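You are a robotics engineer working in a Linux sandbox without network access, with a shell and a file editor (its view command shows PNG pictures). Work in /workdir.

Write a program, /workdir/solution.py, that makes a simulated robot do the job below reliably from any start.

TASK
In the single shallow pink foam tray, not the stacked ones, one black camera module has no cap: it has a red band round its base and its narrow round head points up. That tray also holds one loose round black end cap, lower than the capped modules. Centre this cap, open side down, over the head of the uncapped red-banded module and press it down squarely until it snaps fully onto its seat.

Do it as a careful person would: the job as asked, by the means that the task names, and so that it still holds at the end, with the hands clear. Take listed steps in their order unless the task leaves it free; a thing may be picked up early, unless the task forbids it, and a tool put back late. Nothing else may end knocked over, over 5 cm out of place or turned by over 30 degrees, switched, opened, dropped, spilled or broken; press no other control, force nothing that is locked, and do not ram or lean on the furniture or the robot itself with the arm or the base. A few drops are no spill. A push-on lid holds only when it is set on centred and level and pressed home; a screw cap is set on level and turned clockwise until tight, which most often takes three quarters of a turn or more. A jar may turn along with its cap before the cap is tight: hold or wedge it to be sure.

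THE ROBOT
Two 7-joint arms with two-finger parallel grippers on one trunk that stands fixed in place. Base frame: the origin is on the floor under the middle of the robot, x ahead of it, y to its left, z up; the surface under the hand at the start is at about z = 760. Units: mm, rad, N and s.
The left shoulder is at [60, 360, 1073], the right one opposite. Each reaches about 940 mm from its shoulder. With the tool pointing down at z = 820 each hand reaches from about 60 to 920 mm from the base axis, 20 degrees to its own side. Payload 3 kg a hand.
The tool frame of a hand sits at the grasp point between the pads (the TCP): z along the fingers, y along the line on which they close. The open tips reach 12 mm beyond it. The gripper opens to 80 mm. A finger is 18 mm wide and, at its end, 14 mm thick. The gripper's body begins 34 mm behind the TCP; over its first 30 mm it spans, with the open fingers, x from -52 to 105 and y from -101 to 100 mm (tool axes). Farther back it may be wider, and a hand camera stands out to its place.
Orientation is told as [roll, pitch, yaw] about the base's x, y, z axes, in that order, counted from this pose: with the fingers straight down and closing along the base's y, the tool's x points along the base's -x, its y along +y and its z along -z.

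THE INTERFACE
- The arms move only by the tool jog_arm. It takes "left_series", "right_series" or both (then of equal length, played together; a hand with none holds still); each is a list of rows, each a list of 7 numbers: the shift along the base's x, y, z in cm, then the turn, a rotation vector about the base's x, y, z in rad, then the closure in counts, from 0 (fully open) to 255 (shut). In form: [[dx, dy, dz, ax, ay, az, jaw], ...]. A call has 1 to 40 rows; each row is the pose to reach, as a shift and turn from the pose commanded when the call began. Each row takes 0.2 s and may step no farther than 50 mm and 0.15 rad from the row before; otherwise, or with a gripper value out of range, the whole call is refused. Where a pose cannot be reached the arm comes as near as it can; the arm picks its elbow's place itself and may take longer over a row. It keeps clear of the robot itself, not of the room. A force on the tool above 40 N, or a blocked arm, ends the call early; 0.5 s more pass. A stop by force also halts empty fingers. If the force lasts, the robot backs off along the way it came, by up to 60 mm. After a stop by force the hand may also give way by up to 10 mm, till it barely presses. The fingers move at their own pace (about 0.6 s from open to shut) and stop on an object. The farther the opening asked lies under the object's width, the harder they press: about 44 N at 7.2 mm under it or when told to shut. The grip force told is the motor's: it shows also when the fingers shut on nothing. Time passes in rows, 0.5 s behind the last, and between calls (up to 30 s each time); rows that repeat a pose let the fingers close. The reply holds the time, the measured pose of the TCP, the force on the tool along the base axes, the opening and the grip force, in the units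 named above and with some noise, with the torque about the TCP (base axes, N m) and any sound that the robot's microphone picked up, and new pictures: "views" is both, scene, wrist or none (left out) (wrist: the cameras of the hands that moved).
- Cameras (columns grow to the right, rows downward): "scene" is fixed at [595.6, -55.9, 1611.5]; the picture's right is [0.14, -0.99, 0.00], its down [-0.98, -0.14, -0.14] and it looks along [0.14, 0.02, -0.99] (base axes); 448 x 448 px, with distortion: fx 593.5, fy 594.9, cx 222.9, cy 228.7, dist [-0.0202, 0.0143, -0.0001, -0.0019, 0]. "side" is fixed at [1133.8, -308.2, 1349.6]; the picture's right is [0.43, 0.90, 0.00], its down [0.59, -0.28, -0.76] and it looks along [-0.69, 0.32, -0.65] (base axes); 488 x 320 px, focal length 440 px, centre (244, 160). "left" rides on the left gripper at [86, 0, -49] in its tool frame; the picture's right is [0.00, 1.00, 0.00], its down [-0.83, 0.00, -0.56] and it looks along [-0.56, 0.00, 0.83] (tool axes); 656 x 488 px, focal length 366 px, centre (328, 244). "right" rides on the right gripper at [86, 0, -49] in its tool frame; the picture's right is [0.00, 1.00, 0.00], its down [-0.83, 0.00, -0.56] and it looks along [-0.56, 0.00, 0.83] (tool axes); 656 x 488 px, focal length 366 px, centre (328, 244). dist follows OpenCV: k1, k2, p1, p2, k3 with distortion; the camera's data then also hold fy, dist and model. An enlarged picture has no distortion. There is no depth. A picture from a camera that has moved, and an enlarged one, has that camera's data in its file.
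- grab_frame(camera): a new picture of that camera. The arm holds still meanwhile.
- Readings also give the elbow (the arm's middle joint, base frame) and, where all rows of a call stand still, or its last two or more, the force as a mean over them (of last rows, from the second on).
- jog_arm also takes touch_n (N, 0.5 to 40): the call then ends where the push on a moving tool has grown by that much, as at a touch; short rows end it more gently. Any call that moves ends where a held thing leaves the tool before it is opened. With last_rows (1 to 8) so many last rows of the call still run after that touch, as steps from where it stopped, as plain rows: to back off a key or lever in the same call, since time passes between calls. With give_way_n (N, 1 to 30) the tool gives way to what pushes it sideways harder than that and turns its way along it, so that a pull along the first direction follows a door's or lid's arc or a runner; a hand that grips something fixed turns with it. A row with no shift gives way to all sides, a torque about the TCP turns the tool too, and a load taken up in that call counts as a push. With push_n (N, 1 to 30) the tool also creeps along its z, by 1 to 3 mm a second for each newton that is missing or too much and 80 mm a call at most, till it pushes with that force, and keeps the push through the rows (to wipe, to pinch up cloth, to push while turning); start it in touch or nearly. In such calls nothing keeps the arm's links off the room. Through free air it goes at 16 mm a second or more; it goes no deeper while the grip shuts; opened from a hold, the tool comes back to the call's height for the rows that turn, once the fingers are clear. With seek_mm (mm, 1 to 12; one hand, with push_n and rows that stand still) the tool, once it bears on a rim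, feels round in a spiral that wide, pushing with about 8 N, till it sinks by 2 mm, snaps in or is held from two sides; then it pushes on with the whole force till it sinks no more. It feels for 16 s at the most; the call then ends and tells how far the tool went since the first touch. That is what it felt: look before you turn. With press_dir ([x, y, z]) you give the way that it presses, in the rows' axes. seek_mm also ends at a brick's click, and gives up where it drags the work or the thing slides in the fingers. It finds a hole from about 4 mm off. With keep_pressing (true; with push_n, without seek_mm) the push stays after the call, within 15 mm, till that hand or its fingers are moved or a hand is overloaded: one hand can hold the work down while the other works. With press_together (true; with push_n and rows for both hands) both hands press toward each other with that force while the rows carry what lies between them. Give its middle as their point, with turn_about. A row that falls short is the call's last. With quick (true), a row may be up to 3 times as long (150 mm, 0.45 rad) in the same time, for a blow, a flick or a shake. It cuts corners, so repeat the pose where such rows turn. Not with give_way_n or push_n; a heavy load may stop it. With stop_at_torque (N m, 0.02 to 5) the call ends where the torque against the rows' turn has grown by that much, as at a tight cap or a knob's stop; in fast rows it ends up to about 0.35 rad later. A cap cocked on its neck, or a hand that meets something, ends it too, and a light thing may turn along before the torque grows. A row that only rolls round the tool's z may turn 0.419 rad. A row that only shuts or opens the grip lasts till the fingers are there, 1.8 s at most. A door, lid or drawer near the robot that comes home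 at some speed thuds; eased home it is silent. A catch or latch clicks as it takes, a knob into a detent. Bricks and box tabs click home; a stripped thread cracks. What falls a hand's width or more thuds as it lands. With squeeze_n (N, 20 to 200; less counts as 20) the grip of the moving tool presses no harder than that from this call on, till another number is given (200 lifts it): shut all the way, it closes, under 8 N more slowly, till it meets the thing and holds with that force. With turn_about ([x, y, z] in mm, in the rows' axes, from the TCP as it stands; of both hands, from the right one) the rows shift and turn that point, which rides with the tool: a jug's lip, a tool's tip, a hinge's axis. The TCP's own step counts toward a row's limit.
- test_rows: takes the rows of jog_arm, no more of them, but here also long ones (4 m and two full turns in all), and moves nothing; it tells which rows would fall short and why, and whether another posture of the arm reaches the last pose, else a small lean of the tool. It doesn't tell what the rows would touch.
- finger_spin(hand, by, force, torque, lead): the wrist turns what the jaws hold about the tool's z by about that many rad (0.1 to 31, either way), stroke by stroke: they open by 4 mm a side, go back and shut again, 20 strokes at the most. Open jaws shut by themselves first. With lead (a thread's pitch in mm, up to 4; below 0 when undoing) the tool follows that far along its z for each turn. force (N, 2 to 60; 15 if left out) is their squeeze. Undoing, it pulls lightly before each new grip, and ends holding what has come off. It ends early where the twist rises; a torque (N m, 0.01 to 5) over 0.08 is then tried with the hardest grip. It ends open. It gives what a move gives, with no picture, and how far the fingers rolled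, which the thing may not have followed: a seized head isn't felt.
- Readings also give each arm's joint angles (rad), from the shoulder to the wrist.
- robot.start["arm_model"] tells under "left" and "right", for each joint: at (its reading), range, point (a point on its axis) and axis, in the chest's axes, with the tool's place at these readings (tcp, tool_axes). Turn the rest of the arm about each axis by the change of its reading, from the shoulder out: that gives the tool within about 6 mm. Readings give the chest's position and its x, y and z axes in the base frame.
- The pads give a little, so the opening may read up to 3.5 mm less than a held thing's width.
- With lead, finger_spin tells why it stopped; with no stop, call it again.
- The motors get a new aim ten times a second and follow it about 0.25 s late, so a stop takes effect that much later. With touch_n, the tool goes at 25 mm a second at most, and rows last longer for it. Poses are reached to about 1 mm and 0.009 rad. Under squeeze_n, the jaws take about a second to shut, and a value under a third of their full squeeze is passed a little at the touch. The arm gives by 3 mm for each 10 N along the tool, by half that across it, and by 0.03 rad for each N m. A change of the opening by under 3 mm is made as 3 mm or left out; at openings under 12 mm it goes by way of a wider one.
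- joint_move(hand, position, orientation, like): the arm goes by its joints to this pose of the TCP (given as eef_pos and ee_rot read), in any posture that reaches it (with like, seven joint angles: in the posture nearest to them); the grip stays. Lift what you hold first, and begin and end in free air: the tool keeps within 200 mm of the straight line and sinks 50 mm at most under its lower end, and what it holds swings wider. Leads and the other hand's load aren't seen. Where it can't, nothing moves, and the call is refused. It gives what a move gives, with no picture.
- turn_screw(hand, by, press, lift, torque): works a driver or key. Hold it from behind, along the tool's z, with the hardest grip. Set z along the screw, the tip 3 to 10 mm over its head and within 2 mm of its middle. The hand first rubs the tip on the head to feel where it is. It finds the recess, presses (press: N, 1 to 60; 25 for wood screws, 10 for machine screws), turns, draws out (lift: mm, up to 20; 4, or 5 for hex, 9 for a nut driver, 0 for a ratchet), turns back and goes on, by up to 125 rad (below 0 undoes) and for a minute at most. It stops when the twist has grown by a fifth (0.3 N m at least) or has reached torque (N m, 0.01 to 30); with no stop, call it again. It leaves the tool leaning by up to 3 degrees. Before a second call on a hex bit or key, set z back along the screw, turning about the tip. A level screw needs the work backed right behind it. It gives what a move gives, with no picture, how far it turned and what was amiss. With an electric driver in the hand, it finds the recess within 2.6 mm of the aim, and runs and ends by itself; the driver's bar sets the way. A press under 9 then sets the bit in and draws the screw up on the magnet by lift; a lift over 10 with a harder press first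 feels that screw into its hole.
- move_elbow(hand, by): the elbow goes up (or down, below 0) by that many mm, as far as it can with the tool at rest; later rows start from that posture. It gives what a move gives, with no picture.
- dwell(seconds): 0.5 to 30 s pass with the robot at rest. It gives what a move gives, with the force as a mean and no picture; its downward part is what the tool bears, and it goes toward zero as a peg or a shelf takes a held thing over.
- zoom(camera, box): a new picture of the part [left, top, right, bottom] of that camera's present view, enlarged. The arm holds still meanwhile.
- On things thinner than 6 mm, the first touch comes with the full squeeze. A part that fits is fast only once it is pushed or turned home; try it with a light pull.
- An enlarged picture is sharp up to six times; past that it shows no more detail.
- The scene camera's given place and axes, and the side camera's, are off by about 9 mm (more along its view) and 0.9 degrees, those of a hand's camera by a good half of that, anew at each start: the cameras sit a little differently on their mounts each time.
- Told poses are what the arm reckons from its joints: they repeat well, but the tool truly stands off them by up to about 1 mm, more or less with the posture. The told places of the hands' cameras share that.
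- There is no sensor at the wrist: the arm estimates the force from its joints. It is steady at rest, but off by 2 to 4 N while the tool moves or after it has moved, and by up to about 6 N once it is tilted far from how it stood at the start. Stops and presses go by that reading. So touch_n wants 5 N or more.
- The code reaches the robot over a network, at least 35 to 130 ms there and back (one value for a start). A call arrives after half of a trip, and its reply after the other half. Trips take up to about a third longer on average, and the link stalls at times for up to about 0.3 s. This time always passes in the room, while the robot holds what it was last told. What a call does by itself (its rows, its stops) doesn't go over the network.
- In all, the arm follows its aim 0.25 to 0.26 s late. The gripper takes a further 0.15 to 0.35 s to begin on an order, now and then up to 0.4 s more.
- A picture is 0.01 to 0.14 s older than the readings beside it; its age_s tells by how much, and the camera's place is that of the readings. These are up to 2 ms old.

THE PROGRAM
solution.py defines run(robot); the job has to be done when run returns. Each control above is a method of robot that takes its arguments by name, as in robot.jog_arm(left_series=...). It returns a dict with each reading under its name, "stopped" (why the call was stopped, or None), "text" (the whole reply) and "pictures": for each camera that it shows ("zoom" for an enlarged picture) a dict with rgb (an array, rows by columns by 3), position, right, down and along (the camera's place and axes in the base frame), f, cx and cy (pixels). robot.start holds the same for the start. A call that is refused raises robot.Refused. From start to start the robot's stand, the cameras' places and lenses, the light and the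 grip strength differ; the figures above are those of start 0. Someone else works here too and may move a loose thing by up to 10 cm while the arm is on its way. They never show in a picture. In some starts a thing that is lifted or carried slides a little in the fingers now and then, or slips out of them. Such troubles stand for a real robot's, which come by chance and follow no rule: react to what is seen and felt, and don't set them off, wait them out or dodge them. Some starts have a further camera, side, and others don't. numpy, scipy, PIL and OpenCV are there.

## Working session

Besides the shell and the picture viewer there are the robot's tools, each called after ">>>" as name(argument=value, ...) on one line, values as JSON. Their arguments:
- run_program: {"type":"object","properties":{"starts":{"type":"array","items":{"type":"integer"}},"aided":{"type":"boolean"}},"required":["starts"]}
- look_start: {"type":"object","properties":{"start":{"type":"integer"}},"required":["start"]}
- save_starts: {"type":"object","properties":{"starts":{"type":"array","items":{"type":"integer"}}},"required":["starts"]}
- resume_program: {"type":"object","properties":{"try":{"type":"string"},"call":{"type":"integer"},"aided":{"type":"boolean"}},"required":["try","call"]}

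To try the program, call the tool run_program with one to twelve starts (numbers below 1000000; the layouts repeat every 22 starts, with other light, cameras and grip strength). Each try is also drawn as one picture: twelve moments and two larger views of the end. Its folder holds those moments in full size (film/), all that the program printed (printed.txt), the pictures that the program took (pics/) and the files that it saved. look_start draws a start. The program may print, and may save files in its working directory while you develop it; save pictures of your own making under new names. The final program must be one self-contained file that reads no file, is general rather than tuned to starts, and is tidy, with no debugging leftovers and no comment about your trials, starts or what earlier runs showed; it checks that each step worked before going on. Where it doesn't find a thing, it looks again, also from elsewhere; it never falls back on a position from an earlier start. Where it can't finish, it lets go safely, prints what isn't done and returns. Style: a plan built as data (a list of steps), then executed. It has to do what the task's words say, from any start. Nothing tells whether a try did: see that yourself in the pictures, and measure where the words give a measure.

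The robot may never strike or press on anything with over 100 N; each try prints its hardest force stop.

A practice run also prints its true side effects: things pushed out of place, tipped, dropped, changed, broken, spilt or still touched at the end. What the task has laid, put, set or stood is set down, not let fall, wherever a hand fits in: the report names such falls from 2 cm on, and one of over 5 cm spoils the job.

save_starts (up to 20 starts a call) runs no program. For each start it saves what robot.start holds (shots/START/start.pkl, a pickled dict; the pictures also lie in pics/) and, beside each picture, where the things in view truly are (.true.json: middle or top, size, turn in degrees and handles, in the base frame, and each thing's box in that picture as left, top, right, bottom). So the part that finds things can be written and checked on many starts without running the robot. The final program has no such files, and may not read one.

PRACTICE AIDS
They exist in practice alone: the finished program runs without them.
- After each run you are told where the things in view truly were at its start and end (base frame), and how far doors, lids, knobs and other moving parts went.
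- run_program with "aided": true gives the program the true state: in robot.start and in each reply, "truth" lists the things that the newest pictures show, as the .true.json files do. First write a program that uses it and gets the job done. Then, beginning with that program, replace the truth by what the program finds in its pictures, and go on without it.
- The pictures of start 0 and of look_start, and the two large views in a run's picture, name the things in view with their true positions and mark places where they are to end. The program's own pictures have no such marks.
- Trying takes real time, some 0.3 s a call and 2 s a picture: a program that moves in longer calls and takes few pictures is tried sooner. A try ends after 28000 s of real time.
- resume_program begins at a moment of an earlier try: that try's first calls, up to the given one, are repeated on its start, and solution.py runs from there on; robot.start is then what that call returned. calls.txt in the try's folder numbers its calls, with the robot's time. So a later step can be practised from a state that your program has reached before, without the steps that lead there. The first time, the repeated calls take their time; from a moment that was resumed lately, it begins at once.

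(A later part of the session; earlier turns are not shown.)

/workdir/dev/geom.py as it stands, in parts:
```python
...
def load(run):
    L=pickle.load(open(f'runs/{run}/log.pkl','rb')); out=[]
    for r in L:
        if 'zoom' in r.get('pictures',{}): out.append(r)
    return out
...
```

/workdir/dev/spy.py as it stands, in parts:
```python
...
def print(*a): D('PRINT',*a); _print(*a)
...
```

```bash
cd /workdir; grep -vE "fit|mount|band" runs/019_start4/detail.txt | cut -c1-220 | sed -n 55,190p
```

```text
#55 t77.0 r [647.7, -75.9, 1000.2] [0.0, -0.001, -0.003] F [0.0, -0.7, -1.0] w 37.5 q4 1.738   
STEP map the tray from above [25. 22.] [([741.0, -50.0, 778.0], 0), ([741.0, -50.0, 785.0], 0)]
#58 t81.6 r [668.7, -75.6, 978.7] [-0.004, 0.286, 1.955] F [0.4, -1.5, -0.4] w 37.5 q4 1.628   
#59 t85.4 r [685.8, -74.7, 960.6] [-0.004, 0.524, -2.717] F [-1.1, -2.1, -1.2] w 37.5 q4 1.997   
STEP choose a grip [25. 22.] [([741.0, -50.0, 778.0], 0), ([741.0, -50.0, 785.0], 0)]
STEP go over the cap [25. 22.] [([741.0, -50.0, 778.0], 0), ([741.0, -50.0, 785.0], 0)]
#62 t88.1 r [725.8, -55.9, 906.6] [-0.005, 0.386, -2.717] F [-0.2, -1.5, -0.5] w 37.5 q4 1.731   
#64 t90.1 r [740.3, -49.7, 824.4] [-0.005, 0.386, -2.717] F [-1.7, -2.4, -0.2] w 37.5 q4 1.613   
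STEP grasp the cap [25. 22.] [([741.0, -50.0, 778.0], 0), ([741.0, -50.0, 785.0], 0)]
#66 t91.9 r [739.5, -49.6, 804.0] [-0.006, 0.386, -2.72] F [-0.3, -1.2, -0.2] w 37.5 q4 1.595   
#68 t94.0 r [740.1, -49.0, 796.1] [-0.005, 0.386, -2.717] F [-0.2, -1.4, 0.6] w 37.5 q4 1.583   
#69 t96.0 r [740.1, -49.1, 796.1] [-0.005, 0.386, -2.717] F [-0.2, -1.4, 0.6] w 24.5 q4 1.583   
STEP press the cap home and open the fingers [25. 22.] [([741.0, -49.0, 778.0], 0), ([741.0, -49.0, 785.0], 0)]
#70 t98.2 r [741.8, -48.5, 794.4] [-0.003, 0.396, -2.716] F [-1.0, -1.6, 15.8] w 23.8 q4 1.576 {'push_n': 16, 'press_dir': [0, 0, -1]}  
#71 t100.4 r [742.2, -47.8, 793.2] [-0.004, 0.398, -2.716] F [-2.1, -3.1, 22.1] w 23.5 q4 1.573 {'push_n': 22, 'press_dir': [0, 0, -1]}  
#72 t102.6 r [742.7, -47.5, 793.0] [-0.003, 0.403, -2.716] F [-2.0, -2.8, 28.0] w 23.5 q4 1.571 {'push_n': 28, 'press_dir': [0, 0, -1]}  
#73 t105.5 r [743.0, -47.8, 794.5] [-0.003, 0.403, -2.716] F [0.1, -1.3, 0.3] w 38.5 q4 1.574   
STEP confirm that the cap is seated [25. 22.] [([743.0, -48.0, 778.0], 0), ([744.0, -48.0, 786.0], 0)]
#74 t106.7 r [740.3, -49.4, 798.7] [-0.003, 0.382, -2.716] F [-0.2, -0.6, -0.9] w 38.5 q4 1.585   
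#75 t107.9 r [743.0, -48.5, 817.0] [-0.003, 0.384, -2.716] F [-0.9, -1.3, -0.9] w 38.5 q4 1.59   
PRINT cap +1.3 mm over its seat, tilted 0.4 degrees, snap not heard
PRINT could not confirm that the cap is seated: the cap is not home
STEP come to rest [25. 22.] [([743.0, -48.0, 778.0], 0), ([744.0, -48.0, 786.0], 0)]
#77 t109.7 r [743.1, -48.5, 817.0] [-0.003, 0.384, -2.716] F [-0.8, -1.3, -0.8] w 38.5 q4 1.59   
STEP carry the cap to free floor [25. 22.] [([743.0, -48.0, 778.0], 0), ([744.0, -48.0, 786.0], 0)]
STEP set the cap down [25. 22.] [([743.0, -48.0, 778.0], 0), ([744.0, -48.0, 786.0], 0)]
STEP open the fingers [25. 22.] [([743.0, -48.0, 778.0], 0), ([744.0, -48.0, 786.0], 0)]
#78 t111.3 r [743.1, -48.5, 817.0] [-0.003, 0.384, -2.716] F [-0.9, -1.3, -0.8] w 38.5 q4 1.59   
STEP take the hand away [25. 22.] [([743.0, -48.0, 778.0], 0), ([744.0, -48.0, 786.0], 0)]
#79 t112.9 r [743.5, -48.9, 842.6] [-0.003, 0.384, -2.716] F [-0.4, -2.0, -0.6] w 38.5 q4 1.611   
#80 t114.5 r [709.8, -64.4, 940.7] [-0.003, 0.384, -2.716] F [-1.2, -1.8, -1.0] w 38.5 q4 1.813   
STEP park the idle arm [25. 22.] [([743.0, -48.0, 778.0], 0), ([744.0, -48.0, 786.0], 0)]
STEP find the module and the loose cap [25. 22.] [([743.0, -48.0, 778.0], 0), ([744.0, -48.0, 786.0], 0)]
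#81 t118.3 r [667.9, -78.7, 973.0] [-0.004, 0.178, 1.658] F [1.6, -0.9, -1.4] w 38.5 q4 1.607   
#82 t122.2 r [630.7, -90.2, 1000.3] [0.003, 0.002, -0.005] F [1.0, -0.2, -1.2] w 38.5 q4 1.833   
STEP map the tray from above [25. 22.] [([743.0, -48.0, 778.0], 0), ([744.0, -48.0, 786.0], 0)]
#85 t126.7 r [662.1, -80.1, 979.0] [-0.002, 0.288, 1.96] F [1.0, -1.2, -0.3] w 38.5 q4 1.667   
#86 t130.5 r [688.4, -72.8, 961.3] [0.0, 0.529, -2.716] F [-1.4, -2.4, -0.7] w 38.5 q4 1.986   
STEP choose a grip [25. 22.] [([743.0, -48.0, 778.0], 0), ([744.0, -48.0, 786.0], 0)]
STEP go over the cap [25. 22.] [([743.0, -48.0, 778.0], 0), ([744.0, -48.0, 786.0], 0)]
#89 t133.3 r [728.7, -54.1, 907.1] [0.0, 0.386, -2.712] F [-1.1, -2.2, -0.4] w 38.5 q4 1.717   
#91 t135.4 r [743.0, -48.0, 825.4] [0.002, 0.386, -2.712] F [-0.6, -1.5, -1.1] w 38.5 q4 1.597   
STEP grasp the cap [25. 22.] [([743.0, -48.0, 778.0], 0), ([744.0, -48.0, 786.0], 0)]
#93 t137.4 r [743.4, -48.8, 805.7] [0.002, 0.386, -2.714] F [-1.0, -1.7, 0.1] w 38.5 q4 1.58   
#95 t139.4 r [743.2, -48.4, 797.2] [0.0, 0.386, -2.712] F [-0.8, -1.8, 0.3] w 38.5 q4 1.571   
#96 t141.8 r [743.2, -48.3, 797.2] [0.002, 0.386, -2.712] F [-0.8, -1.8, 0.3] w 23.2 q4 1.569   
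STEP press the cap home and open the fingers [25. 22.] [([743.0, -48.0, 778.0], 0), ([744.0, -48.0, 786.0], 0)]
#97 t144.0 r [744.2, -47.3, 796.3] [0.002, 0.398, -2.71] F [-1.3, -2.6, 15.2] w 23.2 q4 1.566 {'push_n': 16, 'press_dir': [0, 0, -1]}  
#98 t146.2 r [745.2, -46.7, 795.8] [0.002, 0.402, -2.71] F [-0.8, -1.9, 23.1] w 23.2 q4 1.56 {'push_n': 22, 'press_dir': [0, 0, -1]}  
#99 t148.4 r [745.5, -46.3, 793.3] [0.002, 0.403, -2.71] F [-2.4, -2.5, 26.7] w 23.5 q4 1.557 {'push_n': 28, 'press_dir': [0, 0, -1]}  
#100 t151.3 r [745.4, -46.6, 793.8] [0.002, 0.403, -2.71] F [-1.5, -1.9, -0.3] w 38.5 q4 1.56   
STEP confirm that the cap is seated [25. 22.] [([745.0, -46.0, 778.0], 0), ([746.0, -46.0, 786.0], 0)]
#101 t152.5 r [743.1, -48.8, 798.4] [0.0, 0.384, -2.711] F [-1.9, -0.9, -0.1] w 38.5 q4 1.571   
#102 t153.7 r [745.4, -46.0, 815.9] [0.002, 0.384, -2.711] F [-1.2, -1.3, -0.5] w 38.5 q4 1.573   
PRINT cap +1.5 mm over its seat, tilted 0.3 degrees, snap not heard
PRINT could not confirm that the cap is seated: the cap is not home
STEP come to rest [25. 22.] [([745.0, -46.0, 778.0], 0), ([746.0, -46.0, 786.0], 0)]
#104 t155.6 r [745.4, -45.9, 815.8] [0.002, 0.384, -2.711] F [-1.2, -1.3, -0.6] w 38.5 q4 1.573   
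STEP carry the cap to free floor [25. 22.] [([745.0, -46.0, 778.0], 0), ([746.0, -46.0, 786.0], 0)]
STEP set the cap down [25. 22.] [([745.0, -46.0, 778.0], 0), ([746.0, -46.0, 786.0], 0)]
STEP open the fingers [25. 22.] [([745.0, -46.0, 778.0], 0), ([746.0, -46.0, 786.0], 0)]
#105 t157.2 r [745.4, -45.9, 815.8] [0.002, 0.384, -2.711] F [-1.2, -1.3, -0.5] w 38.5 q4 1.573   
STEP take the hand away [25. 22.] [([745.0, -46.0, 778.0], 0), ([746.0, -46.0, 786.0], 0)]
#106 t158.8 r [745.4, -46.0, 840.4] [0.0, 0.384, -2.711] F [0.2, -1.4, -0.6] w 38.5 q4 1.595   
#107 t160.6 r [711.7, -61.2, 940.7] [0.002, 0.384, -2.711] F [-1.7, -1.9, -1.0] w 38.5 q4 1.799   
STEP park the idle arm [25. 22.] [([745.0, -46.0, 778.0], 0), ([746.0, -46.0, 786.0], 0)]
STEP find the module and the loose cap [25. 22.] [([745.0, -46.0, 778.0], 0), ([746.0, -46.0, 786.0], 0)]
#108 t164.4 r [669.8, -74.6, 972.6] [0.0, 0.18, 1.661] F [1.8, -0.4, 0.2] w 38.5 q4 1.585   
#109 t168.2 r [633.1, -87.3, 1000.6] [0.004, 0.0, -0.003] F [0.5, -0.9, -1.1] w 38.5 q4 1.819   
STEP map the tray from above [25. 22.] [([745.0, -46.0, 778.0], 0), ([746.0, -46.0, 786.0], 0)]
#112 t172.7 r [664.2, -77.5, 977.6] [0.004, 0.291, 1.96] F [0.3, -0.9, 0.5] w 38.5 q4 1.648   
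#113 t176.5 r [690.7, -70.4, 960.4] [0.0, 0.522, -2.714] F [-2.1, -1.1, -0.2] w 38.5 q4 1.97   
STEP choose a grip [25. 22.] [([745.0, -46.0, 778.0], 0), ([746.0, -46.0, 786.0], 0)]
STEP go over the cap [25. 22.] [([745.0, -46.0, 778.0], 0), ([746.0, -46.0, 786.0], 0)]
#116 t179.2 r [731.1, -52.0, 907.2] [0.0, 0.382, -2.714] F [-0.9, -2.4, -0.8] w 38.5 q4 1.7   
#118 t181.3 r [744.4, -45.3, 825.2] [0.0, 0.382, -2.714] F [-1.7, -0.6, -1.7] w 38.5 q4 1.585   
STEP grasp the cap [25. 22.] [([745.0, -46.0, 778.0], 0), ([746.0, -46.0, 786.0], 0)]
#120 t183.1 r [745.0, -45.8, 805.1] [0.0, 0.382, -2.714] F [0.2, -1.4, -0.3] w 38.5 q4 1.564   
#122 t185.1 r [744.6, -45.5, 797.2] [0.0, 0.382, -2.714] F [-0.6, -1.7, -0.4] w 38.5 q4 1.557   
#123 t187.1 r [744.6, -45.5, 797.4] [0.0, 0.382, -2.714] F [-0.5, -1.7, 0.3] w 23.2 q4 1.557   
STEP press the cap home and open the fingers [25. 22.] [([745.0, -45.0, 778.0], 1), ([745.0, -45.0, 786.0], 1)]
#124 t189.3 r [746.7, -44.3, 796.4] [0.0, 0.394, -2.712] F [-1.9, -2.2, 14.7] w 23.2 q4 1.548 {'push_n': 16, 'press_dir': [0, 0, -1]}  
#125 t191.5 r [746.9, -43.5, 795.7] [0.0, 0.4, -2.712] F [-1.3, -2.2, 22.3] w 23.2 q4 1.545 {'push_n': 22, 'press_dir': [0, 0, -1]}  
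#126 t193.7 r [747.4, -42.9, 793.3] [0.0, 0.4, -2.712] F [-4.3, -2.8, 28.4] w 23.5 q4 1.538 {'push_n': 28, 'press_dir': [0, 0, -1]}  
#127 t196.7 r [747.7, -43.0, 793.8] [-0.002, 0.401, -2.713] F [-0.6, -1.6, -1.2] w 38.5 q4 1.541   
STEP confirm that the cap is seated [25. 22.] [([748.0, -42.0, 778.0], 0), ([748.0, -42.0, 786.0], 0)]
#128 t197.9 r [745.5, -45.7, 798.3] [-0.002, 0.38, -2.712] F [-0.3, -1.6, -0.8] w 38.5 q4 1.552   
#129 t199.1 r [747.7, -42.9, 816.0] [-0.002, 0.38, -2.712] F [-1.1, -1.4, -1.5] w 38.5 q4 1.557   
PRINT cap +1.4 mm over its seat, tilted 0.4 degrees, snap not heard
PRINT could not confirm that the cap is seated: the cap is not home
STEP come to rest [25. 22.] [([748.0, -42.0, 778.0], 0), ([748.0, -42.0, 786.0], 0)]
#131 t200.9 r [747.7, -43.0, 815.9] [-0.002, 0.38, -2.712] F [-1.1, -1.4, -1.6] w 38.5 q4 1.557   
STEP carry the cap to free floor [25. 22.] [([748.0, -42.0, 778.0], 0), ([748.0, -42.0, 786.0], 0)]
STEP set the cap down [25. 22.] [([748.0, -42.0, 778.0], 0), ([748.0, -42.0, 786.0], 0)]
STEP open the fingers [25. 22.] [([748.0, -42.0, 778.0], 0), ([748.0, -42.0, 786.0], 0)]
#132 t202.5 r [747.7, -43.0, 815.9] [-0.002, 0.38, -2.712] F [-1.1, -1.4, -1.6] w 38.5 q4 1.557   
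STEP take the hand away [25. 22.] [([748.0, -42.0, 778.0], 0), ([748.0, -42.0, 786.0], 0)]
#133 t204.1 r [747.7, -43.2, 841.0] [-0.002, 0.38, -2.712] F [-0.8, -1.2, -1.6] w 38.5 q4 1.576   
#134 t205.9 r [713.7, -58.6, 940.1] [-0.002, 0.38, -2.712] F [-1.2, -3.1, -0.4] w 38.5 q4 1.785   
STEP park the idle arm [25. 22.] [([748.0, -42.0, 778.0], 0), ([748.0, -42.0, 786.0], 0)]
STEP find the module and the loose cap [25. 22.] [([748.0, -42.0, 778.0], 0), ([748.0, -42.0, 786.0], 0)]
#135 t209.7 r [671.2, -72.5, 972.0] [0.002, 0.176, 1.662] F [1.9, -0.7, -0.7] w 38.5 q4 1.574   
#136 t213.5 r [634.9, -85.4, 1000.5] [0.002, 0.006, -0.002] F [1.3, -0.7, -1.5] w 38.5 q4 1.803   
STEP map the tray from above [25. 22.] [([748.0, -42.0, 778.0], 0), ([748.0, -42.0, 786.0], 0)]
#139 t218.1 r [666.9, -75.2, 978.4] [0.002, 0.291, 1.963] F [1.2, -0.4, -0.4] w 38.5 q4 1.632   
#140 t221.9 r [692.1, -67.7, 960.3] [0.001, 0.525, -2.709] F [-0.8, -1.9, 0.0] w 38.5 q4 1.962   
STEP choose a grip [25. 22.] [([748.0, -42.0, 778.0], 0), ([748.0, -42.0, 786.0], 0)]
STEP go over the cap [25. 22.] [([748.0, -42.0, 778.0], 0), ([748.0, -42.0, 786.0], 0)]
#143 t225.1 r [733.3, -48.5, 907.0] [0.0, 0.389, -2.711] F [-0.6, -1.7, -0.2] w 38.5 q4 1.688   
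#145 t227.2 r [747.4, -42.4, 824.9] [0.0, 0.389, -2.709] F [-0.4, -2.4, -0.6] w 38.5 q4 1.569   
STEP grasp the cap [25. 22.] [([748.0, -42.0, 778.0], 0), ([748.0, -42.0, 786.0], 0)]
#147 t229.0 r [747.5, -42.7, 805.1] [0.0, 0.389, -2.709] F [-1.3, -1.9, 0.0] w 38.5 q4 1.548   
#149 t231.1 r [747.4, -42.3, 796.8] [0.0, 0.389, -2.709] F [-0.8, -1.5, 0.4] w 38.5 q4 1.539   
#150 t233.1 r [747.5, -42.3, 797.0] [0.0, 0.389, -2.709] F [-0.7, -1.4, 0.9] w 23.2 q4 1.539   
STEP press the cap home and open the fingers [25. 22.] [([748.0, -42.0, 778.0], 1), ([748.0, -42.0, 786.0], 1)]
#151 t235.3 r [748.6, -41.5, 796.1] [0.0, 0.4, -2.709] F [-2.2, -1.7, 15.0] w 23.2 q4 1.534 {'push_n': 16, 'press_dir': [0, 0, -1]}  
#152 t237.5 r [749.2, -40.6, 795.4] [0.0, 0.405, -2.709] F [-1.4, -2.0, 21.7] w 23.2 q4 1.531 {'push_n': 22, 'press_dir': [0, 0, -1]}  
#153 t238.9 r [748.8, -40.4, 793.6] [-0.002, 0.405, -2.709] F [-2.2, -1.8, 3.0] w 23.5 q4 1.532 {'push_n': 28, 'press_dir': [0, 0, -1]}  stopped in row 4 (right hand): the force on the tool passed its limit at 40 N (t
#154 t240.7 r [749.4, -40.1, 792.7] [-0.002, 0.405, -2.709] F [-1.3, -1.7, 0.1] w 38.5 q4 1.529   
STEP confirm that the cap is seated [25. 22.] [([750.0, -39.0, 778.0], 0), ([750.0, -39.0, 786.0], 0)]
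#155 t241.9 r [750.5, -40.1, 813.8] [-0.002, 0.405, -2.709] F [-1.0, -1.3, -0.1] w 38.5 q4 1.548   
PRINT cap +1.5 mm over its seat, tilted 0.2 degrees, snap not heard
PRINT could not confirm that the cap is seated: the cap is not home
STEP come to rest [25. 22.] [([750.0, -39.0, 778.0], 0), ([750.0, -39.0, 786.0], 0)]
#157 t243.7 r [750.5, -40.1, 813.7] [-0.002, 0.405, -2.709] F [-1.1, -1.3, -0.1] w 38.5 q4 1.548   
STEP carry the cap to free floor [25. 22.] [([750.0, -39.0, 778.0], 0), ([750.0, -39.0, 786.0], 0)]
STEP set the cap down [25. 22.] [([750.0, -39.0, 778.0], 0), ([750.0, -39.0, 786.0], 0)]
STEP open the fingers [25. 22.] [([750.0, -39.0, 778.0], 0), ([750.0, -39.0, 786.0], 0)]
#158 t245.3 r [750.5, -40.1, 813.7] [-0.002, 0.405, -2.709] F [-1.0, -1.3, -0.1] w 38.5 q4 1.548   
STEP take the hand away [25. 22.] [([750.0, -39.0, 778.0], 0), ([750.0, -39.0, 786.0], 0)]
#159 t246.9 r [751.4, -39.8, 837.8] [-0.002, 0.405, -2.709] F [-0.8, -0.9, -0.7] w 38.5 q4 1.566   
#160 t248.8 r [716.9, -55.7, 938.9] [-0.002, 0.405, -2.709] F [-1.5, -1.5, -0.8] w 38.5 q4 1.782   
STEP park the idle arm [25. 22.] [([750.0, -39.0, 778.0], 0), ([750.0, -39.0, 786.0], 0)]
STEP find the module and the loose cap [25. 22.] [([750.0, -39.0, 778.0], 0), ([750.0, -39.0, 786.0], 0)]
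#161 t252.6 r [675.3, -69.5, 971.0] [0.0, 0.187, 1.665] F [1.8, -1.2, -0.7] w 38.5 q4 1.545   
#162 t256.3 r [638.4, -81.8, 999.2] [0.0, 0.0, 0.002] F [0.7, -1.5, -0.9] w 38.5 q4 1.787   
```

```bash
cd /workdir; grep -vE "fit|mount|band" runs/019_start4/detail.txt | cut -c1-220 | sed -n 38,50p; echo ...;  grep -vE "fit|mount|band" runs/019_start4/detail.txt | cut -c1-220 | sed -n 222,275p; cat > dev/tr.py <<'E'
import pickle,sys,numpy as np
s,L=pickle.load(open(sys.argv[1]+'/log.pkl','rb'))
a,b=int(sys.argv[2]),int(sys.argv[3])
for i,(n,kw,r) in enumerate(L,1):
    if a<=i<=b:
        T=r.get('truth') or []
        red=[t for t in T if 'red' in t['name']]
        caps=[t for t in T if t['name']=='round cap' and red and np.linalg.norm(np.subtract(t['centre'],red[0]['centre'])[:2])<60]
        print(i,n,r.get('right_eef_pos'),r.get('right_contact_force'),r.get('right_torque'),r.get('right_grip_width'),r.get('right_gripper_force'),r.get('heard',''),[(t['centre'],t['tilt']) for t in red+caps])
E
python dev/tr.py runs/019_start4 44 75
```

```text
#39 t53.7 r [741.1, -49.8, 794.5] [0.0, 0.393, -2.712] F [-0.1, -1.3, 0.0] w 37.5 q4 1.581   
STEP DEV again [25. 22.] [([741.0, -50.0, 778.0], 0), ([741.0, -50.0, 785.0], 0)]
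PRINT could not DEV again: DEV again
STEP come to rest [25. 22.] [([741.0, -50.0, 778.0], 0), ([741.0, -50.0, 785.0], 0)]
#40 t55.3 r [741.1, -49.8, 794.5] [0.0, 0.393, -2.712] F [-0.2, -1.3, 0.1] w 37.5 q4 1.581   
STEP carry the cap to free floor [25. 22.] [([741.0, -50.0, 778.0], 0), ([741.0, -50.0, 785.0], 0)]
STEP set the cap down [25. 22.] [([741.0, -50.0, 778.0], 0), ([741.0, -50.0, 785.0], 0)]
STEP open the fingers [25. 22.] [([741.0, -50.0, 778.0], 0), ([741.0, -50.0, 785.0], 0)]
#41 t56.9 r [741.1, -49.8, 794.5] [0.0, 0.393, -2.712] F [-0.1, -1.4, 0.0] w 37.5 q4 1.581   
STEP take the hand away [25. 22.] [([741.0, -50.0, 778.0], 0), ([741.0, -50.0, 785.0], 0)]
#42 t58.5 r [739.7, -50.6, 809.7] [0.003, 0.386, -2.712] F [0.0, -2.0, -2.0] w 37.5 q4 1.6   
#43 t59.8 r [741.1, -49.8, 819.7] [0.003, 0.386, -2.71] F [-0.2, -1.0, -0.4] w 37.5 q4 1.604   
#44 t61.5 r [700.9, -67.8, 940.2] [0.003, 0.386, -2.71] F [-1.1, -0.9, -1.3] w 37.5 q4 1.854   
...
STEP find the module and the loose cap [25. 22.] [([752.0, -36.0, 778.0], 0), ([752.0, -36.0, 786.0], 0)]
#188 t298.3 r [676.6, -66.8, 972.0] [0.002, 0.18, 1.671] F [2.3, 0.7, -1.2] w 38.5 q4 1.534   
#189 t302.1 r [640.2, -78.9, 999.7] [0.002, -0.002, 0.004] F [0.8, -0.8, -0.9] w 38.5 q4 1.775   
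STEP map the tray from above [25. 22.] [([752.0, -36.0, 778.0], 0), ([752.0, -36.0, 786.0], 0)]
#192 t306.9 r [671.7, -69.3, 978.1] [0.0, 0.283, 1.967] F [1.6, -1.5, 0.0] w 38.5 q4 1.602   
#193 t310.6 r [698.2, -61.8, 959.9] [0.0, 0.524, -2.705] F [-2.2, -1.1, -0.1] w 38.5 q4 1.93   
STEP choose a grip [25. 22.] [([752.0, -36.0, 778.0], 0), ([752.0, -36.0, 786.0], 0)]
STEP go over the cap [25. 22.] [([752.0, -36.0, 778.0], 0), ([752.0, -36.0, 786.0], 0)]
#196 t313.4 r [738.0, -42.5, 906.9] [0.0, 0.382, -2.703] F [-0.7, -1.9, -0.6] w 38.5 q4 1.651   
#198 t315.6 r [751.2, -35.6, 824.6] [0.0, 0.382, -2.703] F [-0.6, -2.1, -1.0] w 38.5 q4 1.532   
STEP grasp the cap [25. 22.] [([752.0, -36.0, 778.0], 0), ([752.0, -36.0, 786.0], 0)]
#200 t317.5 r [751.5, -36.5, 804.4] [0.0, 0.382, -2.703] F [-0.6, -2.1, -0.4] w 38.5 q4 1.513   
#202 t319.6 r [751.1, -36.1, 796.8] [0.002, 0.382, -2.703] F [0.2, -0.8, 0.9] w 38.5 q4 1.506   
#203 t321.6 r [751.1, -36.1, 796.8] [0.0, 0.382, -2.703] F [0.2, -0.9, 1.0] w 23.2 q4 1.506   
STEP press the cap home and open the fingers [25. 22.] [([752.0, -36.0, 778.0], 0), ([752.0, -36.0, 786.0], 0)]
#204 t323.8 r [753.2, -35.0, 794.5] [0.0, 0.394, -2.703] F [-2.5, -2.4, 16.4] w 23.2 q4 1.497 {'push_n': 16, 'press_dir': [0, 0, -1]} snap 
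#205 t326.8 r [753.1, -35.2, 795.4] [0.0, 0.394, -2.703] F [-0.2, -1.3, -1.0] w 38.2 q4 1.501   
STEP confirm that the cap is seated [25. 22.] [([754.0, -35.0, 778.0], 0), ([754.0, -35.0, 785.0], 0)]
#206 t328.0 r [751.6, -36.5, 807.3] [0.004, 0.386, -2.702] F [-1.4, -1.3, -0.7] w 38.2 q4 1.518   
#207 t329.2 r [752.5, -35.3, 817.2] [0.004, 0.386, -2.702] F [-0.5, -1.3, -0.6] w 38.2 q4 1.522   
PRINT cap +0.1 mm over its seat, tilted 0.5 degrees, snap heard
STEP come to rest [25. 22.] [([754.0, -35.0, 778.0], 0), ([754.0, -35.0, 785.0], 0)]
#209 t331.0 r [752.4, -35.3, 817.1] [0.004, 0.386, -2.702] F [-0.4, -1.4, -0.6] w 38.2 q4 1.522   
STEP carry the cap to free floor [25. 22.] [([754.0, -35.0, 778.0], 0), ([754.0, -35.0, 785.0], 0)]
STEP set the cap down [25. 22.] [([754.0, -35.0, 778.0], 0), ([754.0, -35.0, 785.0], 0)]
STEP open the fingers [25. 22.] [([754.0, -35.0, 778.0], 0), ([754.0, -35.0, 785.0], 0)]
#210 t332.6 r [752.5, -35.3, 817.1] [0.004, 0.386, -2.702] F [-0.4, -1.3, -0.5] w 38.2 q4 1.522   
STEP take the hand away [25. 22.] [([754.0, -35.0, 778.0], 0), ([754.0, -35.0, 785.0], 0)]
#211 t334.2 r [752.0, -35.2, 842.2] [0.004, 0.386, -2.702] F [-1.1, -2.7, -0.1] w 38.2 q4 1.545   
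#212 t335.9 r [718.6, -51.1, 940.1] [0.004, 0.386, -2.702] F [-1.0, -1.8, -1.3] w 38.2 q4 1.754   
44 jog_arm [700.9, -67.8, 940.2] [-1.1, -0.9, -1.3] [0.39, -0.19, 0.06] 37.5 0.1  [([741.0, -50.0, 778.0], 0), ([741.0, -50.0, 785.0], 0)]
45 jog_arm [665.6, -55.4, 971.9] [0.7, -0.2, -0.3] [0.24, 0.12, -0.04] 37.5 0.0  [([741.0, -50.0, 778.0], 0), ([741.0, -50.0, 785.0], 0)]
46 jog_arm [635.2, -44.7, 1000.5] [1.4, -0.5, -0.7] [0.17, 0.03, -0.09] 37.5 0.1  [([741.0, -50.0, 778.0], 0), ([741.0, -50.0, 785.0], 0)]
47 grab_frame None None None None None  [([741.0, -50.0, 778.0], 0), ([741.0, -50.0, 785.0], 0)]
48 zoom None None None None None  [([741.0, -50.0, 778.0], 0), ([741.0, -50.0, 785.0], 0)]
49 zoom None None None None None  [([741.0, -50.0, 778.0], 0), ([741.0, -50.0, 785.0], 0)]
50 zoom None None None None None  [([741.0, -50.0, 778.0], 0), ([741.0, -50.0, 785.0], 0)]
51 zoom None None None None None  [([741.0, -50.0, 778.0], 0), ([741.0, -50.0, 785.0], 0)]
52 zoom None None None None None  [([741.0, -50.0, 778.0], 0), ([741.0, -50.0, 785.0], 0)]
53 zoom None None None None None  [([741.0, -50.0, 778.0], 0), ([741.0, -50.0, 785.0], 0)]
54 zoom None None None None None  [([741.0, -50.0, 778.0], 0), ([741.0, -50.0, 785.0], 0)]
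55 jog_arm [647.7, -75.9, 1000.2] [0.0, -0.7, -1.0] [0.11, -0.04, -0.22] 37.5 0.1  [([741.0, -50.0, 778.0], 0), ([741.0, -50.0, 785.0], 0)]
56 grab_frame None None None None None  [([741.0, -50.0, 778.0], 0), ([741.0, -50.0, 785.0], 0)]
57 zoom None None None None None  [([741.0, -50.0, 778.0], 0), ([741.0, -50.0, 785.0], 0)]
58 jog_arm [668.7, -75.6, 978.7] [0.4, -1.5, -0.4] [0.25, 0.03, -0.05] 37.5 0.0  [([741.0, -50.0, 778.0], 0), ([741.0, -50.0, 785.0], 0)]
59 jog_arm [685.8, -74.7, 960.6] [-1.1, -2.1, -1.2] [0.36, -0.26, 0.12] 37.5 0.1  [([741.0, -50.0, 778.0], 0), ([741.0, -50.0, 785.0], 0)]
60 zoom None None None None None  [([741.0, -50.0, 778.0], 0), ([741.0, -50.0, 785.0], 0)]
61 grab_frame None None None None None  [([741.0, -50.0, 778.0], 0), ([741.0, -50.0, 785.0], 0)]
62 jog_arm [725.8, -55.9, 906.6] [-0.2, -1.5, -0.5] [0.24, -0.18, -0.01] 37.5 0.1  [([741.0, -50.0, 778.0], 0), ([741.0, -50.0, 785.0], 0)]
63 zoom None None None None None  [([741.0, -50.0, 778.0], 0), ([741.0, -50.0, 785.0], 0)]
64 jog_arm [740.3, -49.7, 824.4] [-1.7, -2.4, -0.2] [0.47, -0.22, 0.06] 37.5 0.1  [([741.0, -50.0, 778.0], 0), ([741.0, -50.0, 785.0], 0)]
65 zoom None None None None None  [([741.0, -50.0, 778.0], 0), ([741.0, -50.0, 785.0], 0)]
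66 jog_arm [739.5, -49.6, 804.0] [-0.3, -1.2, -0.2] [0.3, -0.14, 0.05] 37.5 0.0  [([741.0, -50.0, 778.0], 0), ([741.0, -50.0, 785.0], 0)]
67 zoom None None None None None  [([741.0, -50.0, 778.0], 0), ([741.0, -50.0, 785.0], 0)]
68 jog_arm [740.1, -49.0, 796.1] [-0.2, -1.4, 0.6] [0.26, -0.17, 0.31] 37.5 0.0  [([741.0, -50.0, 778.0], 0), ([741.0, -50.0, 785.0], 0)]
69 jog_arm [740.1, -49.1, 796.1] [-0.2, -1.4, 0.6] [0.25, -0.17, 0.32] 24.5 25.8  [([741.0, -49.0, 778.0], 0), ([741.0, -49.0, 785.0], 0)]
70 jog_arm [741.8, -48.5, 794.4] [-1.0, -1.6, 15.8] [0.23, -0.12, 0.29] 23.8 26.2  [([742.0, -48.0, 778.0], 0), ([742.0, -49.0, 784.0], 0)]
71 jog_arm [742.2, -47.8, 793.2] [-2.1, -3.1, 22.1] [0.26, -0.15, 0.3] 23.5 26.1  [([743.0, -48.0, 778.0], 0), ([743.0, -48.0, 784.0], 0)]
72 jog_arm [742.7, -47.5, 793.0] [-2.0, -2.8, 28.0] [0.26, -0.15, 0.33] 23.5 26.1  [([743.0, -48.0, 778.0], 0), ([743.0, -48.0, 784.0], 0)]
73 jog_arm [743.0, -47.8, 794.5] [0.1, -1.3, 0.3] [0.24, -0.13, 0.12] 38.5 0.0  [([743.0, -48.0, 778.0], 0), ([744.0, -48.0, 786.0], 0)]
74 jog_arm [740.3, -49.4, 798.7] [-0.2, -0.6, -0.9] [0.25, -0.08, 0.06] 38.5 0.1  [([743.0, -48.0, 778.0], 0), ([744.0, -48.0, 786.0], 0)]
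75 jog_arm [743.0, -48.5, 817.0] [-0.9, -1.3, -0.9] [0.31, -0.18, 0.09] 38.5 0.1  [([743.0, -48.0, 778.0], 0), ([744.0, -48.0, 786.0], 0)]
```

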